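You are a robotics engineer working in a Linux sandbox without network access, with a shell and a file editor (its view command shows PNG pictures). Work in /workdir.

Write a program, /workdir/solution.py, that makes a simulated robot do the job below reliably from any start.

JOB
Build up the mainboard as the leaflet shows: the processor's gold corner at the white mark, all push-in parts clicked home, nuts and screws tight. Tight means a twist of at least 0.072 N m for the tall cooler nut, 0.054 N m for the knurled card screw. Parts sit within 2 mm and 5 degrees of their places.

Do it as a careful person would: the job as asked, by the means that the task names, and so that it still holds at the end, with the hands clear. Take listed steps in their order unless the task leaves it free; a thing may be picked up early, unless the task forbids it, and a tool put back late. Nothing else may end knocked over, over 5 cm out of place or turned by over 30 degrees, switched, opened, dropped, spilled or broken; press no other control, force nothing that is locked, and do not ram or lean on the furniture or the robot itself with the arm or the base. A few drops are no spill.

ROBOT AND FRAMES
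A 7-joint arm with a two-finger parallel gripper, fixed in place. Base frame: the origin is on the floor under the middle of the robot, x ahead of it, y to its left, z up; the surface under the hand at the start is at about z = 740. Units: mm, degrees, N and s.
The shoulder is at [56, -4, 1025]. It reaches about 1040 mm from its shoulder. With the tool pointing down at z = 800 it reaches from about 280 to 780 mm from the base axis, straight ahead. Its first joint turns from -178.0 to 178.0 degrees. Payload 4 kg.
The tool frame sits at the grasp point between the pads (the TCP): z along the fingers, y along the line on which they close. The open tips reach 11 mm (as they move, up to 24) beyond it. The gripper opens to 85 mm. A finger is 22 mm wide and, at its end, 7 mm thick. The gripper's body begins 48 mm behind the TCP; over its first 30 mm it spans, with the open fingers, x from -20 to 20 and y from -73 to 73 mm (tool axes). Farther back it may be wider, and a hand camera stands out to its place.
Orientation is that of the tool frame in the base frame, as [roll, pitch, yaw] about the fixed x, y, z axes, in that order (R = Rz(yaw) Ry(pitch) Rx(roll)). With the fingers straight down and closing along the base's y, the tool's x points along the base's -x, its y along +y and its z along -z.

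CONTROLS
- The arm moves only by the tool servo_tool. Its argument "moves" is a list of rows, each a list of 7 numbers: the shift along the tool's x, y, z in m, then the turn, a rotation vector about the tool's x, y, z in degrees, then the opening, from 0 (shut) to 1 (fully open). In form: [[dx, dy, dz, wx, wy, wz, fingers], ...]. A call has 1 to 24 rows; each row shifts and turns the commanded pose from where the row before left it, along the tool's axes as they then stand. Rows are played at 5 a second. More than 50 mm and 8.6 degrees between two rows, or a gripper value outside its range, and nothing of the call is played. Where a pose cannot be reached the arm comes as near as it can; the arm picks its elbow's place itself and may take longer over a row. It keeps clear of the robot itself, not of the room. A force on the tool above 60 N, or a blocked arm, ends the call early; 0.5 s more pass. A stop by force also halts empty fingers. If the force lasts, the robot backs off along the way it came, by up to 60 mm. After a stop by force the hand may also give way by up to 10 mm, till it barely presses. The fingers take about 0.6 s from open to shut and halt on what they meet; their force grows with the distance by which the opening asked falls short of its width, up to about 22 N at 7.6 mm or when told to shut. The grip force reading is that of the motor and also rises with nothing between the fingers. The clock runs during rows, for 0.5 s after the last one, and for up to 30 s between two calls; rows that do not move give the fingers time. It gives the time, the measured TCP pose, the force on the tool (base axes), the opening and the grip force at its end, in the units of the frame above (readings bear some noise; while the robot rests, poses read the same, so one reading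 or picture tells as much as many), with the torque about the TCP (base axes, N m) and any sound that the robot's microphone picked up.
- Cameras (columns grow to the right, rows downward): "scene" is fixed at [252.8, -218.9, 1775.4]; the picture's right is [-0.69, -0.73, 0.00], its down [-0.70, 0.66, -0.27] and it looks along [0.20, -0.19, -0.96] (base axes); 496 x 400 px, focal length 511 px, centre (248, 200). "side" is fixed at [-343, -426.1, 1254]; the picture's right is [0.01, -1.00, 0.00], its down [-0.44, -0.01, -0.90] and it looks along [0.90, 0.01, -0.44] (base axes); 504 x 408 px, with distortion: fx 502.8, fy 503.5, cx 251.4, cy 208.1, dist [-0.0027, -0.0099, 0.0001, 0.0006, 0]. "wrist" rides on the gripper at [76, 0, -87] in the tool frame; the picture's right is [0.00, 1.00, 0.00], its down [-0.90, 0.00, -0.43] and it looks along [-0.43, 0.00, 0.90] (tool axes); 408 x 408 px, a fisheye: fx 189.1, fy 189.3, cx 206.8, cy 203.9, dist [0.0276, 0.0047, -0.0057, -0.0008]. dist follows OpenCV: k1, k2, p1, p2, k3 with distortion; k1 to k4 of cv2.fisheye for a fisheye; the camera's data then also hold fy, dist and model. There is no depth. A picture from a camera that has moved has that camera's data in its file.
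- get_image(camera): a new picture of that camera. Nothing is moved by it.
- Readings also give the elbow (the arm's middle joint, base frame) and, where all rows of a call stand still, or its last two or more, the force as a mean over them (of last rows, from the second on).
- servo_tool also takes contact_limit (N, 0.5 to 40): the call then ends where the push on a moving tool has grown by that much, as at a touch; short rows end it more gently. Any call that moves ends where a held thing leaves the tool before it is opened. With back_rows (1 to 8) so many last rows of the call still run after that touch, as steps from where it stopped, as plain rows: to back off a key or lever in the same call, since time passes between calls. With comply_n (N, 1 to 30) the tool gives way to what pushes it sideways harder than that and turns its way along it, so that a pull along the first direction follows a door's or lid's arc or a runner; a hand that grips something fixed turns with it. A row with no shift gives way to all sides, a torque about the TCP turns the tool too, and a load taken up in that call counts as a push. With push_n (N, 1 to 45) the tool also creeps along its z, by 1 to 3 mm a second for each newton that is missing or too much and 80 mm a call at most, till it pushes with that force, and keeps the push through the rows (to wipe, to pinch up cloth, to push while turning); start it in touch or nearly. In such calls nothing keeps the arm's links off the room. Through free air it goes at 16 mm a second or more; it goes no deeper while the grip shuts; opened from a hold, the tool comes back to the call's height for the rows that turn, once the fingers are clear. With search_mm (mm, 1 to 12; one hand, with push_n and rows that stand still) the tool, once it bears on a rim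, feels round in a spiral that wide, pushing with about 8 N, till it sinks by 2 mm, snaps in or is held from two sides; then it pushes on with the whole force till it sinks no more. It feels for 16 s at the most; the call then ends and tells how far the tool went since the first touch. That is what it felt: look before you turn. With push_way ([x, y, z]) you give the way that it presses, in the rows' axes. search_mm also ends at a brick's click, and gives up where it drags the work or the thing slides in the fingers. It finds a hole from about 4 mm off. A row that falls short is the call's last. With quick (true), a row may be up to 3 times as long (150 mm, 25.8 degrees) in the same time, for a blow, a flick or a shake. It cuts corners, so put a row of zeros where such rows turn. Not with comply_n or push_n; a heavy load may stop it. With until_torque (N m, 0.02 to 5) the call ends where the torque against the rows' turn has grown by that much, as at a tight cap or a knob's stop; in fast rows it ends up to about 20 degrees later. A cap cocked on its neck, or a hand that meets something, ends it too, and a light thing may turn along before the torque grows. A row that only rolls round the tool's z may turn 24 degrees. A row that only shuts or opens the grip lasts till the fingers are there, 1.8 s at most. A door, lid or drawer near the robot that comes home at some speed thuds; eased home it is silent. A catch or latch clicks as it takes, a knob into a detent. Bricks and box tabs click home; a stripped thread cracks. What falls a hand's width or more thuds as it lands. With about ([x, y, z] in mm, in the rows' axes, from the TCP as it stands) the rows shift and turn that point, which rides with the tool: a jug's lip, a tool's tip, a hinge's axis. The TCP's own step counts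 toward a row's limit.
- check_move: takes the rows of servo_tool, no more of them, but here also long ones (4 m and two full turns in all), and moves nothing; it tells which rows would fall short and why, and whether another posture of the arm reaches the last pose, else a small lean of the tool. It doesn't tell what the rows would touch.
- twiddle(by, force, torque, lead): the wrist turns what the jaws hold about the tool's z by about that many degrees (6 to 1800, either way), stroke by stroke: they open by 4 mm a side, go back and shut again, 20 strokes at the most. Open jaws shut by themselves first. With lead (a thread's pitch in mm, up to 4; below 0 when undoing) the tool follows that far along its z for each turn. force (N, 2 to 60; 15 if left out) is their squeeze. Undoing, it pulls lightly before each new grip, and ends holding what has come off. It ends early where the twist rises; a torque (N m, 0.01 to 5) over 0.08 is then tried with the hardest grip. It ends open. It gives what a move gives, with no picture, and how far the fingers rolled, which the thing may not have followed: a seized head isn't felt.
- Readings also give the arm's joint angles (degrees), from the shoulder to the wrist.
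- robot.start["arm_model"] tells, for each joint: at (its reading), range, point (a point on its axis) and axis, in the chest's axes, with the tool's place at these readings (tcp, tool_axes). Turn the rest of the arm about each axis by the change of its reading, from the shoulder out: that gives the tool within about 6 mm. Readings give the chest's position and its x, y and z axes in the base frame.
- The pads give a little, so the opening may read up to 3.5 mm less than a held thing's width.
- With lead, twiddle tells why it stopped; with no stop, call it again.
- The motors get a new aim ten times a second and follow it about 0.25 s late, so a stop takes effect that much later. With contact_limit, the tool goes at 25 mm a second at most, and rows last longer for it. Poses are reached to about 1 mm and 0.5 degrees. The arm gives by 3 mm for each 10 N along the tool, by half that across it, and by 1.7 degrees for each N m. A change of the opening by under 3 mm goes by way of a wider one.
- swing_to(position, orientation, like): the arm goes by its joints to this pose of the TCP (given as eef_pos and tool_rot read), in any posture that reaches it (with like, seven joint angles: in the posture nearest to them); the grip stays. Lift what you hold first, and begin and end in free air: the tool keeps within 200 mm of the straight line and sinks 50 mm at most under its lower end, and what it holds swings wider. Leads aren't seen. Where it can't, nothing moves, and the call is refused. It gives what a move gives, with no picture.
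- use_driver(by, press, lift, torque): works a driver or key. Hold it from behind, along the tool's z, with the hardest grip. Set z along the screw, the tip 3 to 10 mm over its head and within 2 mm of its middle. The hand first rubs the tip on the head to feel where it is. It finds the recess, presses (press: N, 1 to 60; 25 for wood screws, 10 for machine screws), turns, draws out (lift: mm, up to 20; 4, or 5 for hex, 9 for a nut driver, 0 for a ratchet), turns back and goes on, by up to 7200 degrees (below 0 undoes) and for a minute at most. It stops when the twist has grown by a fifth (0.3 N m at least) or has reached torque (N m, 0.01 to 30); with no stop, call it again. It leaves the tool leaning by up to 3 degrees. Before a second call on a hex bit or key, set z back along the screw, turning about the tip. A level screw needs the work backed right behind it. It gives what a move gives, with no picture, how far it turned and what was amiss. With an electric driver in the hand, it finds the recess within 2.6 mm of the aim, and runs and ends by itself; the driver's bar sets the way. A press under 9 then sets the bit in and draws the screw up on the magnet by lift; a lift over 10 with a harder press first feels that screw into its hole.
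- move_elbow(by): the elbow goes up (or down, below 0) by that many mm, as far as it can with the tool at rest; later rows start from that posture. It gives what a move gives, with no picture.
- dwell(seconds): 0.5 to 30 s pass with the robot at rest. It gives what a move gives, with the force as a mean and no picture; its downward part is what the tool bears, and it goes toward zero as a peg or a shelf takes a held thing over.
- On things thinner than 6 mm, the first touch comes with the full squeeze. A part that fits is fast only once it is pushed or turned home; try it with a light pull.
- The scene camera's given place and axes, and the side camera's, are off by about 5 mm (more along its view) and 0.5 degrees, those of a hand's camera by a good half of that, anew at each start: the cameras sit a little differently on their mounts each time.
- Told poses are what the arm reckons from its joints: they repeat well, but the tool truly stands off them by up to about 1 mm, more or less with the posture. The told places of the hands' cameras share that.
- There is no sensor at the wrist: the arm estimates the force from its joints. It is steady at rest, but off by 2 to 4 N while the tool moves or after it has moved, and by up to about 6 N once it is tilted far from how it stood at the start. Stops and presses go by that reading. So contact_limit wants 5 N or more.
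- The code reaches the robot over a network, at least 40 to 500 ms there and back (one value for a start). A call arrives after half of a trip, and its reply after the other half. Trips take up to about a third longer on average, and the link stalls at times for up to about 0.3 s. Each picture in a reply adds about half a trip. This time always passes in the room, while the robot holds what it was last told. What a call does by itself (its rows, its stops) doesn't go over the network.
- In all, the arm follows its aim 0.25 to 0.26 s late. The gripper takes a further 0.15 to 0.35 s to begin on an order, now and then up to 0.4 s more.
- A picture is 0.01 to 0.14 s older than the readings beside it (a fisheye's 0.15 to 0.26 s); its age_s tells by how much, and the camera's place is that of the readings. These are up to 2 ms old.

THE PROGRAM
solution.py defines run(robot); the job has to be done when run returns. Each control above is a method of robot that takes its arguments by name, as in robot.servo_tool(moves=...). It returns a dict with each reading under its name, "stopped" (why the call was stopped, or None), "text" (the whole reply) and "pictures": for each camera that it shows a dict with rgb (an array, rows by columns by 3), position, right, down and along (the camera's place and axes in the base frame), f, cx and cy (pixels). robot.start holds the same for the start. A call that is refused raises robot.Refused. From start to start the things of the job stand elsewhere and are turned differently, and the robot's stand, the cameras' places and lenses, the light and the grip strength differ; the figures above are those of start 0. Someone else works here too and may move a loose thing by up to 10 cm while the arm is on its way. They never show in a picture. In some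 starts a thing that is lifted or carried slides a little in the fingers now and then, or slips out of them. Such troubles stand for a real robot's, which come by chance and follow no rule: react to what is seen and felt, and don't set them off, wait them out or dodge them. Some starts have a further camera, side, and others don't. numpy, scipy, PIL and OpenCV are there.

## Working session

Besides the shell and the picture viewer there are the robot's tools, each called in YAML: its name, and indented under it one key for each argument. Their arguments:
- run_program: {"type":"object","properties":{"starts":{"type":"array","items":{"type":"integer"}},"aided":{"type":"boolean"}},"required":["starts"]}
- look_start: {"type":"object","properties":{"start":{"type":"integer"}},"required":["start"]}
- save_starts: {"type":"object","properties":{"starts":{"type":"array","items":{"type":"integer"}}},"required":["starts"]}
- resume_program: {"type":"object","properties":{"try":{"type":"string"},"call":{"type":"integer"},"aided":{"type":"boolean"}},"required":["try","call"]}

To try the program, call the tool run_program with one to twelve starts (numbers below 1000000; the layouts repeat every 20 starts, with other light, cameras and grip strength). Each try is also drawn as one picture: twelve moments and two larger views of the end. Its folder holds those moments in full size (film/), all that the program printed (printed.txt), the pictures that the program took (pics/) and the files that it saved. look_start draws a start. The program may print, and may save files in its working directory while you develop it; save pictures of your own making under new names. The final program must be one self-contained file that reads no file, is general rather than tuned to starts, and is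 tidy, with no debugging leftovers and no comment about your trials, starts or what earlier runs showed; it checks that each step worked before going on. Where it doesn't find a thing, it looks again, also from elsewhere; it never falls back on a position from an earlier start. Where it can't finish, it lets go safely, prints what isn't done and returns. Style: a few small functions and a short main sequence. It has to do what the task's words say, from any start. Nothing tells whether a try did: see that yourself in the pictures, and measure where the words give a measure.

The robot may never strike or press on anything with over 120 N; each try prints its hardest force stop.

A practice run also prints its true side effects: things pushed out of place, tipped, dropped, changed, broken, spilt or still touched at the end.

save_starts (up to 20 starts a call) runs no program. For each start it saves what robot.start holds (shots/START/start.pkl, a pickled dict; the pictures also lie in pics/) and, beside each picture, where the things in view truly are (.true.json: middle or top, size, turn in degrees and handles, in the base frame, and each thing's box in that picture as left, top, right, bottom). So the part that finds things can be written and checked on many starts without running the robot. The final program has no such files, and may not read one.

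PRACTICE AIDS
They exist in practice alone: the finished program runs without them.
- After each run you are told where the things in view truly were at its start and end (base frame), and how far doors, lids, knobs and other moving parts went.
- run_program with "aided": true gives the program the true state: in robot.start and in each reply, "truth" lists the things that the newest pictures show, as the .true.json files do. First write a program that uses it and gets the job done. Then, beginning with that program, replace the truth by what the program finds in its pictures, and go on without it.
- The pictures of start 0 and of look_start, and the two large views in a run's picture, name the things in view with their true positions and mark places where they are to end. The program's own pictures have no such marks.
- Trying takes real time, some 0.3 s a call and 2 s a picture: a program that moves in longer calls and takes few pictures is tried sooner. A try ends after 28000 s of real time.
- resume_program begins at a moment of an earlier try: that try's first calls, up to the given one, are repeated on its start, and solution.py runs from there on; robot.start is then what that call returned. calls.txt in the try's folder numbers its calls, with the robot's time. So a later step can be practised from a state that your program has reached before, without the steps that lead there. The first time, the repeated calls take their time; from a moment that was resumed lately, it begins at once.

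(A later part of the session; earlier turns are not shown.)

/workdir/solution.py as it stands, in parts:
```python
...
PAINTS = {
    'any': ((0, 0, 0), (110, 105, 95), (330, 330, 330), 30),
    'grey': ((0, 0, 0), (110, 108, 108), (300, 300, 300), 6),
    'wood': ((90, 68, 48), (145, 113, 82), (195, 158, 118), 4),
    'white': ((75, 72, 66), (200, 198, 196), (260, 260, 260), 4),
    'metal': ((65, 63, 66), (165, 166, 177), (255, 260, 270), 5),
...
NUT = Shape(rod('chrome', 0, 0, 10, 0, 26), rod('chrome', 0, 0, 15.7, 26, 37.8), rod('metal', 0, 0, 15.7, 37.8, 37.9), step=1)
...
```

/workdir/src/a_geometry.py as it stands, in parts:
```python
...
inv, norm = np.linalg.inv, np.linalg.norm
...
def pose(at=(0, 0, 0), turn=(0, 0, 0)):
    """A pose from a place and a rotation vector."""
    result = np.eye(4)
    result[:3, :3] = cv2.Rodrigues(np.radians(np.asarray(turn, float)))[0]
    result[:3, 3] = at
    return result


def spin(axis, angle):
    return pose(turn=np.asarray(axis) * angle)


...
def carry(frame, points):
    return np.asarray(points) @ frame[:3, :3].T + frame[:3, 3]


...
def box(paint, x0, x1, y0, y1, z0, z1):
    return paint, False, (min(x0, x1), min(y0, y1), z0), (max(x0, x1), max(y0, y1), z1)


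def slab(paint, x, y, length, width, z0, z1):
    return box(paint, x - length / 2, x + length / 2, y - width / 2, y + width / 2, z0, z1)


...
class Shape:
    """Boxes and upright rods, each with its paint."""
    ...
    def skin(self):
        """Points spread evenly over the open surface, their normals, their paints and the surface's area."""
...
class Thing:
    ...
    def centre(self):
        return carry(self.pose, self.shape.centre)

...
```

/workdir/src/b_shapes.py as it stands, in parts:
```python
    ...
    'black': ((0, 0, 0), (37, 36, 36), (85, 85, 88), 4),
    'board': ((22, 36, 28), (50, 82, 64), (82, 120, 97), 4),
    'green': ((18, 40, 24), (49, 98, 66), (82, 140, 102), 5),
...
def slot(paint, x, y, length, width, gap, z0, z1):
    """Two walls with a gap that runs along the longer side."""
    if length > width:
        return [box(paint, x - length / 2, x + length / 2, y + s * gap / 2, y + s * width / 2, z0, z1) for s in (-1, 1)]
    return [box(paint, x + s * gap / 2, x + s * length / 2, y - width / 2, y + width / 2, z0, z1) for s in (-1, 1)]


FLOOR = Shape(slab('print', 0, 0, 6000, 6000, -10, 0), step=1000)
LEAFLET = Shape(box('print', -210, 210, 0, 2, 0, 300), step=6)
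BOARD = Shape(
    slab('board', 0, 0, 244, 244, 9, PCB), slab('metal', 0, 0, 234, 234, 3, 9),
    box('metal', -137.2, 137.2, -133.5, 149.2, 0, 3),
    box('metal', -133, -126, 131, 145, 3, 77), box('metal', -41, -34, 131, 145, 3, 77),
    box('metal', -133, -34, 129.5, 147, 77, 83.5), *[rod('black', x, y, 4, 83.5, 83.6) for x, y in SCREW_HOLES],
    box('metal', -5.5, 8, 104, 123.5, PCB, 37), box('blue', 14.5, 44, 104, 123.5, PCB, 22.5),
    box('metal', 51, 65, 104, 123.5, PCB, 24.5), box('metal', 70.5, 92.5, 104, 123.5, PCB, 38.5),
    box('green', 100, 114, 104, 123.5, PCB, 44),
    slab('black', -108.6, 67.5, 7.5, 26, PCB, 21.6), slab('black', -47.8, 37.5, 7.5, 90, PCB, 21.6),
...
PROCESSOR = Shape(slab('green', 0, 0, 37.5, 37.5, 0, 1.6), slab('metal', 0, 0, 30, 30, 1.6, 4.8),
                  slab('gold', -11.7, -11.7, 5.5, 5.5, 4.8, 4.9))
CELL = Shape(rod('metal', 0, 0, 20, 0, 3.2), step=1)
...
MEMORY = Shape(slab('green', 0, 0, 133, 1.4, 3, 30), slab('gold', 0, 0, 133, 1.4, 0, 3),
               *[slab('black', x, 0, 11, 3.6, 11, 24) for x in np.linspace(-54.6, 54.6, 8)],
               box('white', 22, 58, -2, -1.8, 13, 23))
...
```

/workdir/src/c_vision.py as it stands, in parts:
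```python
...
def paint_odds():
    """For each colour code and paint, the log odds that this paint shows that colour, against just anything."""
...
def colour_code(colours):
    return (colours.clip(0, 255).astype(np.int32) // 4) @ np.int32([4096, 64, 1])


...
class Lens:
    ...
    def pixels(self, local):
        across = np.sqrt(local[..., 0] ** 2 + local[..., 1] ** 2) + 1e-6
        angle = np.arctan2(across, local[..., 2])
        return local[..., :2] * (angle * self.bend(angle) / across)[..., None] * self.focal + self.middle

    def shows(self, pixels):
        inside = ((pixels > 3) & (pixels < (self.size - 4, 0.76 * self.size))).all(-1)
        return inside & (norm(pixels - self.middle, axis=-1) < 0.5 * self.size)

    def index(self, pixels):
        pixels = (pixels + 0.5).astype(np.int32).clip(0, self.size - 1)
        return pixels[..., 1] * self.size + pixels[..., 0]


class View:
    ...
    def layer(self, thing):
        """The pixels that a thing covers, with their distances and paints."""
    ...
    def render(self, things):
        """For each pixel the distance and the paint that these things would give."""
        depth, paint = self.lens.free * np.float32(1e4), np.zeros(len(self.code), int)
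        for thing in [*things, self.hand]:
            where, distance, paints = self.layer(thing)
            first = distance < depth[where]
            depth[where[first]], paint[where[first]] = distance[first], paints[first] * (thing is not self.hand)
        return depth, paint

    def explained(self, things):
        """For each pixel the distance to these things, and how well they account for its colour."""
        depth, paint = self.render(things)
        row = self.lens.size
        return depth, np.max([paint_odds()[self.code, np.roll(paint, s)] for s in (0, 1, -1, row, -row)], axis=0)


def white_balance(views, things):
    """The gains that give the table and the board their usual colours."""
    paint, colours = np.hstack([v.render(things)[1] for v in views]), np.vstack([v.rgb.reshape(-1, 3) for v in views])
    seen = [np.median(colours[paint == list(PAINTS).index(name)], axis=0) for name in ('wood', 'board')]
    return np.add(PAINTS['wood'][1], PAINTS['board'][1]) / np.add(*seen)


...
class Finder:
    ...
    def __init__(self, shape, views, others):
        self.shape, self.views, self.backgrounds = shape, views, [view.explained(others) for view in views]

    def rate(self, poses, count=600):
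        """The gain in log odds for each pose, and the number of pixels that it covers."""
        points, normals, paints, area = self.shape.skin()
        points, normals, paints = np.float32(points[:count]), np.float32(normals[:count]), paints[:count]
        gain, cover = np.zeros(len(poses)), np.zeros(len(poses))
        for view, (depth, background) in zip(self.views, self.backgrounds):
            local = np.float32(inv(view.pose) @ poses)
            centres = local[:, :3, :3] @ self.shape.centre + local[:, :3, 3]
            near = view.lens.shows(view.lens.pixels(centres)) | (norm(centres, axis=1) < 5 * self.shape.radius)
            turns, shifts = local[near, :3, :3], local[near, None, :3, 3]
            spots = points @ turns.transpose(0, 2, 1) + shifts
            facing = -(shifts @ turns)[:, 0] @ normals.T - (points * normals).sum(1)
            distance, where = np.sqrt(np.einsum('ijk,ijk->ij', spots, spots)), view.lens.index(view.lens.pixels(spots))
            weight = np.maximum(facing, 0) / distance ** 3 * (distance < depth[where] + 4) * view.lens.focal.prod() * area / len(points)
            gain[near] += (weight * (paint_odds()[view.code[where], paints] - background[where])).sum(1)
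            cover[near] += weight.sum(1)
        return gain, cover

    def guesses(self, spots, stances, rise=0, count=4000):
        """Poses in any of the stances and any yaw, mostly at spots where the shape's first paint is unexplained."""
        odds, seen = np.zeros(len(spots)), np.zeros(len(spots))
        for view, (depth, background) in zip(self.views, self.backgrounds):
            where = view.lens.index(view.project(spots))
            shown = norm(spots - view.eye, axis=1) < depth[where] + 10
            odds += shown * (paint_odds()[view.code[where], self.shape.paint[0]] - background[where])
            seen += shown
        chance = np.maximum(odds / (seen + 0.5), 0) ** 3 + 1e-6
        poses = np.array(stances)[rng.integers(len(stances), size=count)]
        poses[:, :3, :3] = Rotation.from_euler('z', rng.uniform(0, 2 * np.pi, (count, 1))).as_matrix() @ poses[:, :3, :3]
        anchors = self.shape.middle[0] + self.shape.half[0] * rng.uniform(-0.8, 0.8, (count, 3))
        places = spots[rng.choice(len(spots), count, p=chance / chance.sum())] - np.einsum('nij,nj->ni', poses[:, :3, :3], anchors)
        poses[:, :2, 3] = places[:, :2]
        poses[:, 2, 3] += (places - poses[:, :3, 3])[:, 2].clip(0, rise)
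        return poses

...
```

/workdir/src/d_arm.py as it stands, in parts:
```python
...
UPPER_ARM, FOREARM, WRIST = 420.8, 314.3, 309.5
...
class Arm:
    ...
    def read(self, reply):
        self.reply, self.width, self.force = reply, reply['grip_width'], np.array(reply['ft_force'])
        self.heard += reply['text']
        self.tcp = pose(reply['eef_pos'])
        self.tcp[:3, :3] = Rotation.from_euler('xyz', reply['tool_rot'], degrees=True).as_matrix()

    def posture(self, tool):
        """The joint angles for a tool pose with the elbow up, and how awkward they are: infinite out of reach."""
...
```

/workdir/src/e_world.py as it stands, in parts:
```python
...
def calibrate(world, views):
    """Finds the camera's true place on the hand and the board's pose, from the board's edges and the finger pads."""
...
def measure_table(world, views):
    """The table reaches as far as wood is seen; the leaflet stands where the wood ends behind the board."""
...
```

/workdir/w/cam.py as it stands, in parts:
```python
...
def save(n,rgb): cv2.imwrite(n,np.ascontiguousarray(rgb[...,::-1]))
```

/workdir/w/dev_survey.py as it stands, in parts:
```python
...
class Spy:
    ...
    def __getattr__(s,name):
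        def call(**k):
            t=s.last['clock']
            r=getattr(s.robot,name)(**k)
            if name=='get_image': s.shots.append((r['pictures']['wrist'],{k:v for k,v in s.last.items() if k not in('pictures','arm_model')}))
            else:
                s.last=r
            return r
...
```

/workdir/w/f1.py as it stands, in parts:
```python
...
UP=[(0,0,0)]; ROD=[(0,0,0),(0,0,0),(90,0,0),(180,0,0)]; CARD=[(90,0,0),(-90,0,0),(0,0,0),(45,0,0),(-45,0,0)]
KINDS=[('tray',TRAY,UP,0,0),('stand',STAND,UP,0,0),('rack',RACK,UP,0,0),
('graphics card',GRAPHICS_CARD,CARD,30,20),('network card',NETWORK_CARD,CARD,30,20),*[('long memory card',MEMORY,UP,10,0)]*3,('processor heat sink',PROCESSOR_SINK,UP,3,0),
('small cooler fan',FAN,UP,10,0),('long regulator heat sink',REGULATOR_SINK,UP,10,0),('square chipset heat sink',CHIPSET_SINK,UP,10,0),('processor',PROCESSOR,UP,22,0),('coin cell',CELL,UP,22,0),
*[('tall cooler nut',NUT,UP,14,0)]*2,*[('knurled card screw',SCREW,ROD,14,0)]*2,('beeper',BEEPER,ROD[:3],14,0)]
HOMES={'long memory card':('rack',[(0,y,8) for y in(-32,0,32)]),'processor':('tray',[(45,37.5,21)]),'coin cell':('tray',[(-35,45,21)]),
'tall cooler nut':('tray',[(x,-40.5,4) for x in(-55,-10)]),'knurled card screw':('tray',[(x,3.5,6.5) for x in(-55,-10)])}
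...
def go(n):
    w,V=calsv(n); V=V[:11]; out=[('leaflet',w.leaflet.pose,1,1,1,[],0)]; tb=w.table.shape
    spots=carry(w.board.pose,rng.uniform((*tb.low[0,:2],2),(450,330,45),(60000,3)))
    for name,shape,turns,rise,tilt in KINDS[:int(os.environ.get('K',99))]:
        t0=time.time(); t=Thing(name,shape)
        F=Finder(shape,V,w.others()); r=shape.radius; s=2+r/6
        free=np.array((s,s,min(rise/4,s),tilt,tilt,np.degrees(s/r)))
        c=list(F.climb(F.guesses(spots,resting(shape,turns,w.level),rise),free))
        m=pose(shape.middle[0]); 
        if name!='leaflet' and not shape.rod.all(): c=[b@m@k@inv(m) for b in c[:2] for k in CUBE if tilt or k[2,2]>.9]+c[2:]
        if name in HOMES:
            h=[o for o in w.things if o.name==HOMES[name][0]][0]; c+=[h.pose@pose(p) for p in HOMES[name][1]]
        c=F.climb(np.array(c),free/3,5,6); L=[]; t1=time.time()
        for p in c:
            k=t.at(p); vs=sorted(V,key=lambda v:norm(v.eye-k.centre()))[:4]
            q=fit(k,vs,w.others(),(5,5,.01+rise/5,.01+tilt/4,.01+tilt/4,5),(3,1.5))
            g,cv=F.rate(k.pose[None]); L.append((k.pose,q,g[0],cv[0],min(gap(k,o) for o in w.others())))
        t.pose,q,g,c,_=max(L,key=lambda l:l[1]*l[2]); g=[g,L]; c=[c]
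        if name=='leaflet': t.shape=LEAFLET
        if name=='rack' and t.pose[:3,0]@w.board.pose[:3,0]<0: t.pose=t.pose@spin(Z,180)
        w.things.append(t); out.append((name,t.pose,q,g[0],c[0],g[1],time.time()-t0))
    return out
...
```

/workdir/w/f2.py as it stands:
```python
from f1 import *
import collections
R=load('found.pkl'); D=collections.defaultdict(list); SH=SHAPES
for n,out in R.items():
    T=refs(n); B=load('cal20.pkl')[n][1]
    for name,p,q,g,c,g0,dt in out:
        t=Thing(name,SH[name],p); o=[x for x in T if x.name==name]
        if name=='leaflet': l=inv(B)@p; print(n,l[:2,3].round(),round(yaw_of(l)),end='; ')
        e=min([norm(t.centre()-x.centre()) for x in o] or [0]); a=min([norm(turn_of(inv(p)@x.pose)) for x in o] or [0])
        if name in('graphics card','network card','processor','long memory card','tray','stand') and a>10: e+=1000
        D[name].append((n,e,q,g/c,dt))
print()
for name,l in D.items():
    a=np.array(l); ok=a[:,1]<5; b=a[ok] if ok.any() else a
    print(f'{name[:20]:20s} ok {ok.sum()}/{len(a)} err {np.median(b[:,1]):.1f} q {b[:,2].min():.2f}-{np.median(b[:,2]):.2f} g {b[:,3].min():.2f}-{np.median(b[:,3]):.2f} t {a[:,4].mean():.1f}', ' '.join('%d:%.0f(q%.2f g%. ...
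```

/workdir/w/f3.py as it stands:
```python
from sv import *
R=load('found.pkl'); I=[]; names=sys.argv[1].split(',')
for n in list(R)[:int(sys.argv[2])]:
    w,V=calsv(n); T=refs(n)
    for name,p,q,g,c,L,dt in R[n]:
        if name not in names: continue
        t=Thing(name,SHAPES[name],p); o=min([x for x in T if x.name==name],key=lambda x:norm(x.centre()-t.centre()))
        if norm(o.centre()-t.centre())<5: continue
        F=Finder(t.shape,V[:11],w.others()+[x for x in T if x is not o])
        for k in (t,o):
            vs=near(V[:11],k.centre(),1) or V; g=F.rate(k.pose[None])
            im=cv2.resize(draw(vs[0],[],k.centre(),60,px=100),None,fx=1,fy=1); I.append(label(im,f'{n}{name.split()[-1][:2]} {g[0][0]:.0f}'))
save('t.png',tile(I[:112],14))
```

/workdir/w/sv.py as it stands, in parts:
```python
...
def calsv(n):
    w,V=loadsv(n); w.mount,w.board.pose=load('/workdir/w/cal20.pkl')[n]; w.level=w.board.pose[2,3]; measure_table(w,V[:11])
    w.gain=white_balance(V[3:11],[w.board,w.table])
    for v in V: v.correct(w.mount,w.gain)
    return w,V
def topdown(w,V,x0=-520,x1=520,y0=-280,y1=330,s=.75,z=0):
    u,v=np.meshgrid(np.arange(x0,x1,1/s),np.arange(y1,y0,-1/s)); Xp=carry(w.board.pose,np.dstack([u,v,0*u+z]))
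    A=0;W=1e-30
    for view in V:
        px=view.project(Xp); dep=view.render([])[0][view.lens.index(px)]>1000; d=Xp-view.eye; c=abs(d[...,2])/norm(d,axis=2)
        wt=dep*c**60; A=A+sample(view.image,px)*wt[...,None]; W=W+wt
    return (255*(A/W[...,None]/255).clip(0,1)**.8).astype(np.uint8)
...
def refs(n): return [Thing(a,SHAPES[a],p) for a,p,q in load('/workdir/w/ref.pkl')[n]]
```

View /workdir/w/t.png

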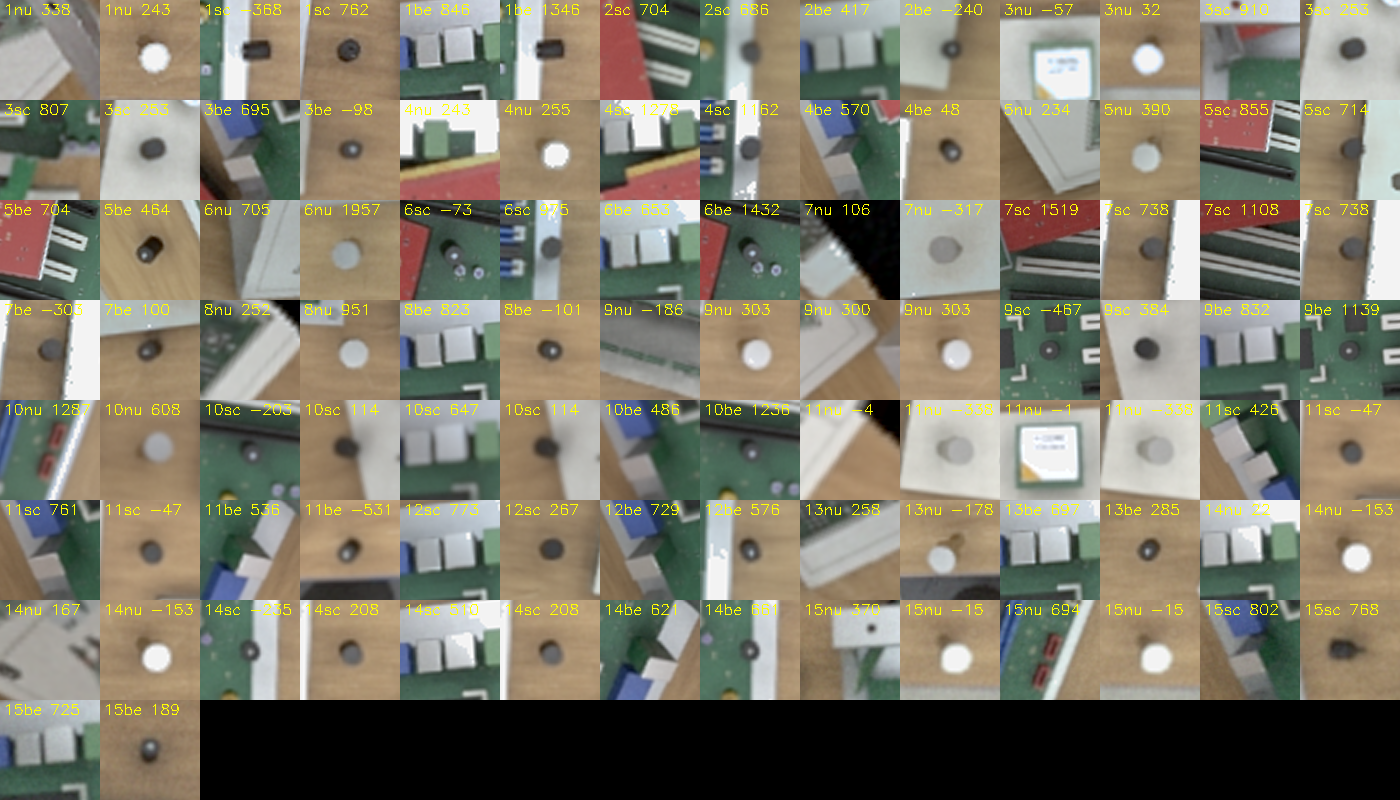

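```bash
cd /workdir; python3 - <<'E'
p='src/b_shapes.py'; s=open(p).read()
s=s.replace("LEAFLET = Shape(box('print', -210, 210, 0, 2, 0, 300), step=6)","LEAFLET = Shape(box('print', -210, 210, 0, 2, 0, 300), box('print', -214, 214, 2, 130, -4, 300), step=6)")
s=s.replace("box('metal', -133, -126, 131, 145, 3, 77), box('metal', -41, -34, 131, 145, 3, 77)","box('print', -133, -126, 131, 145, 3, 77), box('print', -41, -34, 131, 145, 3, 77)")
s=s.replace("box('metal', -5.5, 8, 104","box('print', -5.5, 8, 104").replace("box('metal', 51, 65, 104","box('print', 51, 65, 104").replace("box('metal', 70.5, 92.5, 104","box('print', 70.5, 92.5, 104").replace("box('green', 100, 114, 104","box('print', 100, 114, 104")
s=s.replace("slab('metal', 0, 0, 234, 234, 3, 9)","slab('print', 0, 0, 234, 234, 3, 9)")
s=s.replace("'board': ((22, 36, 28), (50, 82, 64)","'board': ((8, 16, 11), (50, 82, 64)")
open(p,'w').write(s)
p='src/c_vision.py'; s=open(p).read()
a=s.index("    def rate("); b=s.index("    def guesses(")
s=s[:a]+'''    def rate(self, poses, count=600):
        """For each pose the gain in log odds times the area that shows it, and the area that it covers."""
        points, normals, paints, area = self.shape.skin()
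        points, normals, paints = np.float32(points[:count]), np.float32(normals[:count]), paints[:count]
        gain, cover, sight = np.zeros(len(poses)), np.zeros(len(poses)), np.full(len(poses), 400.0 ** -2)
        for view, (depth, background) in zip(self.views, self.backgrounds):
            local = np.float32(inv(view.pose) @ poses)
            centres = local[:, :3, :3] @ self.shape.centre + local[:, :3, 3]
            near = view.lens.shows(view.lens.pixels(centres)) | (norm(centres, axis=1) < 3 * self.shape.radius)
            turns, shifts = local[near, :3, :3], local[near, None, :3, 3]
            spots = points @ turns.transpose(0, 2, 1) + shifts
            facing = -(shifts @ turns)[:, 0] @ normals.T - (points * normals).sum(1)
            distance, where = np.sqrt(np.einsum('ijk,ijk->ij', spots, spots)), view.lens.index(view.lens.pixels(spots))
            weight = np.maximum(facing, 0) / distance ** 3 * (distance < depth[where] + 4) * area / len(points)
            gain[near] += (weight * np.maximum(paint_odds()[view.code[where], paints] - background[where], -1.5)).sum(1)
            cover[near] += weight.sum(1)
            sight[near] += (depth[where] > 0).mean(1) / (centres[near] ** 2).sum(1)
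        return gain / sight, cover / sight

'''+s[b:]
s=s.replace('''        for thing in [*things, self.hand]:
            where, distance, paints = self.layer(thing)
            first = distance < depth[where]
            depth[where[first]], paint[where[first]] = distance[first], paints[first] * (thing is not self.hand)
''','''        depth[self.layer(self.hand)[0]] = 0
        for thing in things:
            where, distance, paints = self.layer(thing)
            first = distance < depth[where]
            depth[where[first]], paint[where[first]] = distance[first], paints[first]
''')
open(p,'w').write(s)
s=open('w/f1.py').read()
s=s.replace("max(L,key=lambda l:l[1]*l[2]);","max(L,key=lambda l:l[1]*max(l[2],0)*(1 if l[4]>-2.5 or name in HOMES and l[4]>-10 or shape.radius>50 else .1));")
s=s.replace("    for name,shape,turns,rise,tilt in KINDS[","    if os.environ.get('J'):\n        w.things+=[t for t in refs(n) if t.name in [k[0] for k in KINDS[:int(os.environ['J'])]]]\n    for name,shape,turns,rise,tilt in KINDS[int(os.environ.get('J',0))")
s=s.replace("*[('long memory card',MEMORY,UP,10,0)]*3,","").replace("('processor',PROCESSOR,UP,22,0),('coin cell',CELL,UP,22,0),","('processor',PROCESSOR,UP,22,0),('coin cell',CELL,UP,22,0),*[('long memory card',MEMORY,UP,10,0)]*3,")
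open('w/f1.py','w').write(s)
E
cd w; export OMP_NUM_THREADS=1 OPENBLAS_NUM_THREADS=1; time J=14 python3 f1.py; python3 f2.py | tail -n +3; python3 f3.py "beeper,knurled card screw,tall cooler nut" 20
```

```text
tall cooler nut      ok 33/40 err 0.4 q 0.38-0.54 g 0.16-0.72 t 1.8 7:63(q0.18 g0.18) 8:151(q0.13 g0.56) 9:161(q0.14 g0.65) 11:184(q0.13 g0.51) 14:177(q0.11 g0.65) 15:293(q0.12 g0.23) 19:122(q0.10 g0.68)
knurled card screw   ok 31/40 err 0.4 q 0.40-0.60 g 0.20-1.44 t 1.0 1:70(q0.36 g2.87) 2:7(q0.35 g0.75) 6:196(q0.37 g1.82) 7:10(q0.58 g1.32) 7:256(q0.22 g2.03) 10:257(q0.29 g1.66) 12:10(q0.58 g1.51) 19:506(q0.20 g2.92) 19:484(q0.16 g2.74)
beeper               ok 6/20 err 0.3 q 0.51-0.59 g 1.14-1.58 t 0.9 1:69(q0.37 g1.49) 2:453(q0.35 g1.44) 3:475(q0.17 g2.52) 4:531(q0.47 g2.03) 6:208(q0.43 g1.23) 7:353(q0.34 g1.32) 8:537(q0.49 g1.52) 9:166(q0.22 g1.81) 10:330(q0.35 g2.50) 11:428(q0.12 g2.57)
real	1m34.354s
user	2m30.584s
sys	0m18.787s
```

View /workdir/w/t.png

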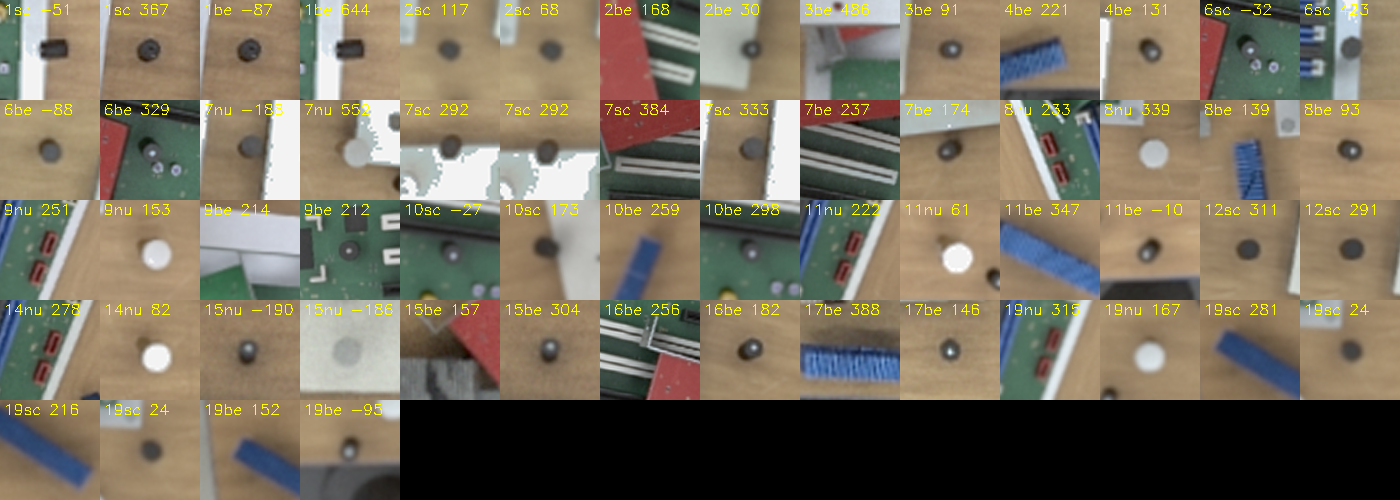

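```bash
cd /workdir; python3 - <<'E'
p='src/c_vision.py'; s=open(p).read()
a=s.index("    def explained("); b=s.index("def white_balance")
s=s[:a]+'''    def evidence(self, paints, things):
        """For each pixel the distance to these things, and how much better each paint would account for its colour.

        Blurred rims count neither way."""
        depth, paint = self.render(things)
        square, near = paint.reshape(self.rgb.shape[:2]).astype(np.uint8), np.ones((3, 3), np.uint8)
        rim = (cv2.dilate(square, near) != cv2.erode(square, near)).ravel()
        odds = paint_odds()[self.code[:, None], paints] - paint_odds()[self.code, paint][:, None]
        odds[rim] = np.minimum(odds[rim], 0) + 0.2 * np.maximum(odds[rim], 0)
        beside = cv2.dilate(odds.reshape(*square.shape, -1), near).reshape(odds.shape)
        return depth, np.maximum(odds, np.clip(beside - 2, -1.5, 0))


'''+s[b:]
s=s.replace('''        self.shape, self.views, self.backgrounds = shape, views, [view.explained(others) for view in views]
''','''        self.shape, self.paints = shape, np.unique(shape.paint)
        self.views = [(view, *view.evidence(self.paints, others)) for view in views]
''')
s=s.replace("np.float32(normals[:count]), paints[:count]","np.float32(normals[:count]), self.paints.searchsorted(paints[:count])")
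s=s.replace("for view, (depth, background) in zip(self.views, self.backgrounds):","for view, depth, odds in self.views:")
s=s.replace("np.maximum(paint_odds()[view.code[where], paints] - background[where], -1.5)","odds[where, paints]")
s=s.replace("odds, seen = np.zeros(len(spots)), np.zeros(len(spots))","votes, seen = np.zeros(len(spots)), np.zeros(len(spots))")
s=s.replace("odds += shown * (paint_odds()[view.code[where], self.shape.paint[0]] - background[where])","votes += shown * odds[where, self.paints.searchsorted(self.shape.paint[0])]")
s=s.replace("np.maximum(odds / (seen + 0.5), 0)","np.maximum(votes / (seen + 0.5), 0)")
open(p,'w').write(s)
s=open('w/f1.py').read()
s=s.replace("l[1]*max(l[2],0)","l[1]**2*max(l[2],0)").replace("rise),free))","rise),free,10,6))")
open('w/f1.py','w').write(s)
E
cd w; export OMP_NUM_THREADS=1 OPENBLAS_NUM_THREADS=1; time J=14 python3 f1.py; python3 f2.py | tail -n +3; python3 f3.py "beeper,knurled card screw,tall cooler nut" 20
```

```text
tall cooler nut      ok 35/40 err 0.4 q 0.38-0.54 g 0.28-0.80 t 1.6 7:63(q0.18 g0.26) 11:211(q0.37 g1.57) 14:208(q0.40 g0.04) 15:292(q0.12 g0.37) 19:199(q0.36 g2.01)
knurled card screw   ok 24/40 err 0.4 q 0.42-0.59 g 0.98-1.53 t 0.9 0:7(q0.33 g1.82) 1:71(q0.37 g2.06) 1:6(q0.33 g1.52) 2:7(q0.26 g0.81) 5:183(q0.59 g1.67) 6:9(q0.46 g1.65) 6:193(q0.24 g1.29) 7:90(q0.28 g1.36) 8:7(q0.36 g1.90) 10:257(q0.29 g1.60)
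beeper               ok 9/20 err 0.3 q 0.55-0.59 g 1.06-1.41 t 0.9 1:151(q0.53 g1.72) 2:454(q0.30 g0.96) 3:471(q0.19 g1.67) 5:216(q0.54 g1.37) 6:208(q0.43 g1.43) 7:340(q0.32 g1.06) 10:48(q0.31 g0.81) 11:382(q0.34 g1.06) 15:517(q0.25 g0.62) 18:232(q0.58 g1.59)
real	1m26.462s
user	2m16.895s
sys	0m17.277s
```

View /workdir/w/t.png

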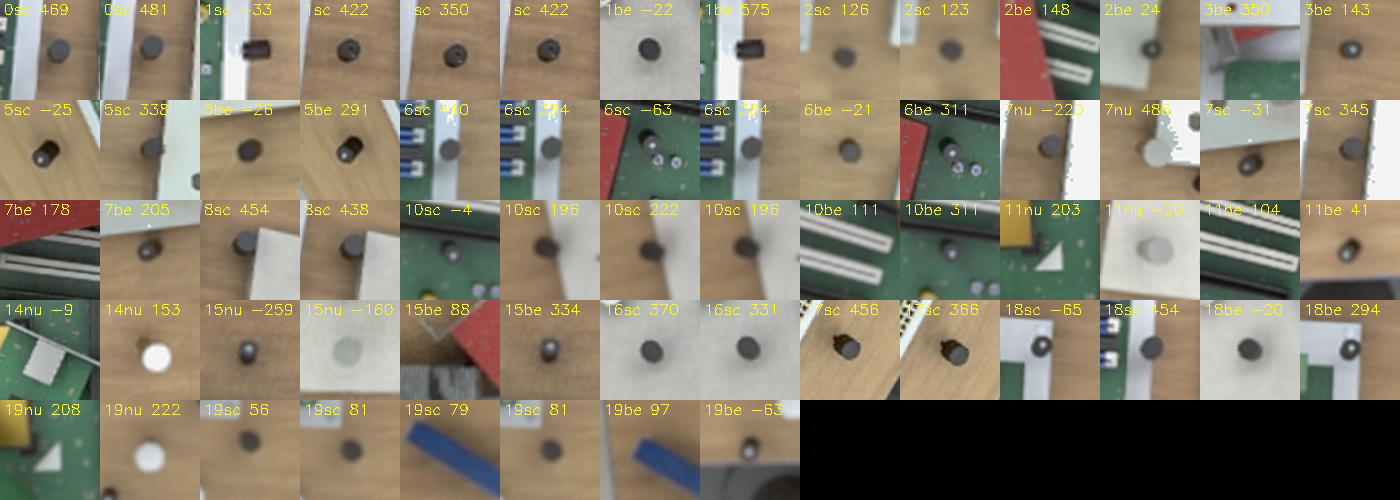

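```bash
cd /workdir/w; cat > f4.py <<'E'
from sv import *
np.set_printoptions(precision=1)
print(list(PAINTS))
for name in ('beeper','knurled card screw'):
  for n in (0,2,3,4,8,11,13,19):
    w,V=calsv(n); T=refs(n); t=[x for x in T if x.name==name][0]; C=[]
    for v in near(V[3:11],t.centre(),3):
        wh,d,p=v.layer(t); C.append(v.image.reshape(-1,3)[wh])
    C=np.vstack(C); o=np.argsort(C.sum(1)); k=len(o)
    print(name[:3],n,k,*[C[o[int(a*k):int(a*k)+5]].mean(0).round().astype(int) for a in(.05,.25,.5,.7)],paint_odds()[colour_code(C[o[:k//2]])].mean(0)[[2,3,5,6,7,8]])
E
python3 f4.py
```

```text
['any', 'print', 'wood', 'white', 'metal', 'chrome', 'fins', 'black', 'board', 'green', 'blue', 'red', 'gold', 'brass', 'cream']
bee 0 221 [ 6 14  9] [22 31 26] [39 45 42] [46 48 48] [-2.2 -1.6 -0.6 -1.6  2.6  1.8]
bee 2 210 [44 40 33] [54 52 46] [79 74 61] [95 90 76] [-1.7 -0.2  0.7  0.9  2.  -1.5]
bee 3 134 [24 13  2] [54 41 28] [64 52 40] [73 63 53] [-0.1 -0.3  0.9  1.1  1.6 -1.4]
bee 4 214 [27 19 10] [47 39 30] [66 58 49] [75 67 55] [-0.  -0.3  0.8  1.1  1.6 -1.3]
bee 8 133 [17 12  5] [46 35 23] [51 48 44] [70 60 49] [-0.  -0.3  0.5  0.9  1.7 -1.2]
bee 11 187 [29 20 11] [54 45 34] [74 65 57] [91 75 59] [ 0.2 -0.6  1.1  0.8  1.1 -1.5]
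bee 13 206 [20 13  5] [42 33 23] [52 45 38] [71 56 37] [-0.2 -0.3  0.4  0.9  1.9 -1.2]
bee 19 205 [34 25 15] [58 47 34] [80 65 49] [84 74 62] [ 0.4 -0.7  1.4  0.8  0.9 -1.6]
knu 0 253 [29 19 10] [32 31 32] [57 55 56] [62 60 63] [-0.8 -0.6  0.1  0.4  2.5 -1.2]
knu 2 223 [32 29 25] [45 45 40] [59 59 55] [77 72 62] [-1.5 -0.7  0.1  0.2  2.6 -0.9]
knu 3 266 [34 31 29] [45 42 37] [55 56 56] [77 76 70] [-2.  -0.4 -0.1  0.4  3.  -1.3]
knu 4 249 [25 21 17] [30 30 29] [59 58 58] [77 72 65] [-2.1 -1.1 -0.7 -0.7  3.2 -0.6]
knu 8 263 [29 22 13] [35 30 28] [61 49 38] [66 63 61] [-0.4 -0.3  0.3  0.7  2.4 -1.2]
knu 11 219 [24 16  8] [42 35 29] [65 53 40] [68 63 57] [-0.1 -0.5  0.6  0.8  1.9 -1.3]
knu 13 255 [39 37 33] [46 47 45] [61 60 59] [70 70 65] [-2.2 -0.5 -0.2  0.4  3.  -1.4]
knu 19 222 [40 29 16] [47 42 38] [64 52 39] [77 64 50] [-0.6 -0.5  0.8  0.9  2.1 -1.5]
```

```bash
cd /workdir
cd w; cat > e1.py <<'E'
from sv import *
w,V=calsv(3); a=w.arm; B=w.board.pose
print('shoulder in board',carry(inv(B),a.shoulder))
for x in (-380,-300,-200,100,200,300,400,500):
    for phi in(-30,0,30):
        for s in(0,180):
            T=B@pose((x,-240,8))@spin(Z,phi)@spin(X,-90)@spin(Z,s)
            j,st=a.posture(T); wr=T[:3,3]-WRIST*T[:3,2]
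            if j is not None and st<1.5: print(x,phi,s,j.round(),round(st,1),round(norm(wr[:2])))
im=topdown(w,V[3:11],-40,100,-40,80,5,10.6)
for x in range(-40,100,10): cv2.putText(im,str(x),((x+40)*5-8,12),0,.4,(255,255,0))
for y in range(-40,80,10): cv2.putText(im,str(y),(0,(80-y)*5+4),0,.4,(255,255,0))
save('t.png',im[:,:500])
print(a.robot.start['arm_model']['range'])
E
python3 e1.py
```

```text
shoulder in board [-141.9  -462.71  284.93]
-380 -30 0 [52. 85.  0. 99. 54. 87. 87.] 0.0 435
-380 -30 180 [ 52.  85.   0.  99.  54.  87. -93.] 0.0 435
-380 0 0 [ 65.  91.   0. 121.  73.  80.  59.] 0.0 284
-380 0 180 [  65.   91.    0.  121.   73.   80. -121.] 0.7 284
-380 30 0 [ 73. 113.   0. 136.  91.  91.  21.] 0.0 126
-300 -30 0 [ 53.  87.   0. 112.  53.  78.  75.] 0.0 355
-300 -30 180 [  53.   87.    0.  112.   53.   78. -105.] 0.2 355
-300 0 0 [ 74.  99.   0. 129.  70.  69.  45.] 0.0 205
-300 0 180 [  74.   99.    0.  129.   70.   69. -135.] 1.2 205
-200 -30 0 [ 57.  95.   0. 125.  55.  65.  58.] 0.0 255
-200 -30 180 [  57.   95.    0.  125.   55.   65. -122.] 0.7 255
-200 0 0 [101. 111.   0. 135.  59.  40.  38.] 0.0 110
-200 0 180 [ 101.  111.    0.  135.   59.   40. -142.] 1.4 110
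-200 30 0 [-160.  111.    0.  135.  -60.   42.  142.] 1.4 54
-200 30 180 [-160.  111.    0.  135.  -60.   42.  -38.] 0.0 54
100 -30 180 [-162.  112.    0.  136.  -91.   92.  -22.] 0.0 45
100 0 0 [-155.   91.    0.  120.  -73.   80.  120.] 0.7 204
100 0 180 [-155.   91.    0.  120.  -73.   80.  -60.] 0.0 204
100 30 0 [-142.   85.    0.   99.  -54.   88.   93.] 0.0 354
100 30 180 [-142.   85.    0.   99.  -54.   88.  -87.] 0.0 354
200 -30 180 [-149.   98.    0.  128. -102.  102.  -46.] 0.7 145
200 0 0 [-149.   86.    0.  106.  -76.   87.  102.] 0.1 303
200 0 180 [-149.   86.    0.  106.  -76.   87.  -78.] 0.0 303
200 30 0 [-140.   86.    0.   79.  -56.   98.   78.] 0.3 454
200 30 180 [-140.   86.    0.   79.  -56.   98. -102.] 0.4 454
300 -30 0 [-144.   89.    0.  116. -109.   99.  113.] 0.8 245
300 -30 180 [-144.   89.    0.  116. -109.   99.  -67.] 0.4 245
300 0 0 [-146.   85.    0.   89.  -79.   91.   84.] 0.0 402
300 0 180 [-146.   85.    0.   89.  -79.   91.  -96.] 0.0 402
300 30 0 [-139.   92.    0.   53.  -61.  109.   60.] 1.4 554
400 -30 0 [-142.   85.    0.  100. -113.   92.   95.] 0.0 345
400 -30 180 [-142.   85.    0.  100. -113.   92.  -85.] 0.0 345
400 0 0 [-144.   89.    0.   67.  -82.   94.   66.] 0.0 502
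400 0 180 [-144.   89.    0.   67.  -82.   94. -114.] 0.5 502
500 -30 0 [-140.   86.    0.   81. -114.   85.   78.] 0.0 445
500 -30 180 [-140.   86.    0.   81. -114.   85. -102.] 0.1 445
500 0 0 [-143.   99.    0.   34.  -85.   96.   43.] 0.1 601
500 0 180 [-143.   99.    0.   34.  -85.   96. -137.] 1.3 601
[[-175.0, 175.0], [-126.0, 126.0], [-175.0, 175.0], [2.0, 145.0], [-175.0, 175.0], [-117.0, 117.0], [-175.0, 175.0]]
```

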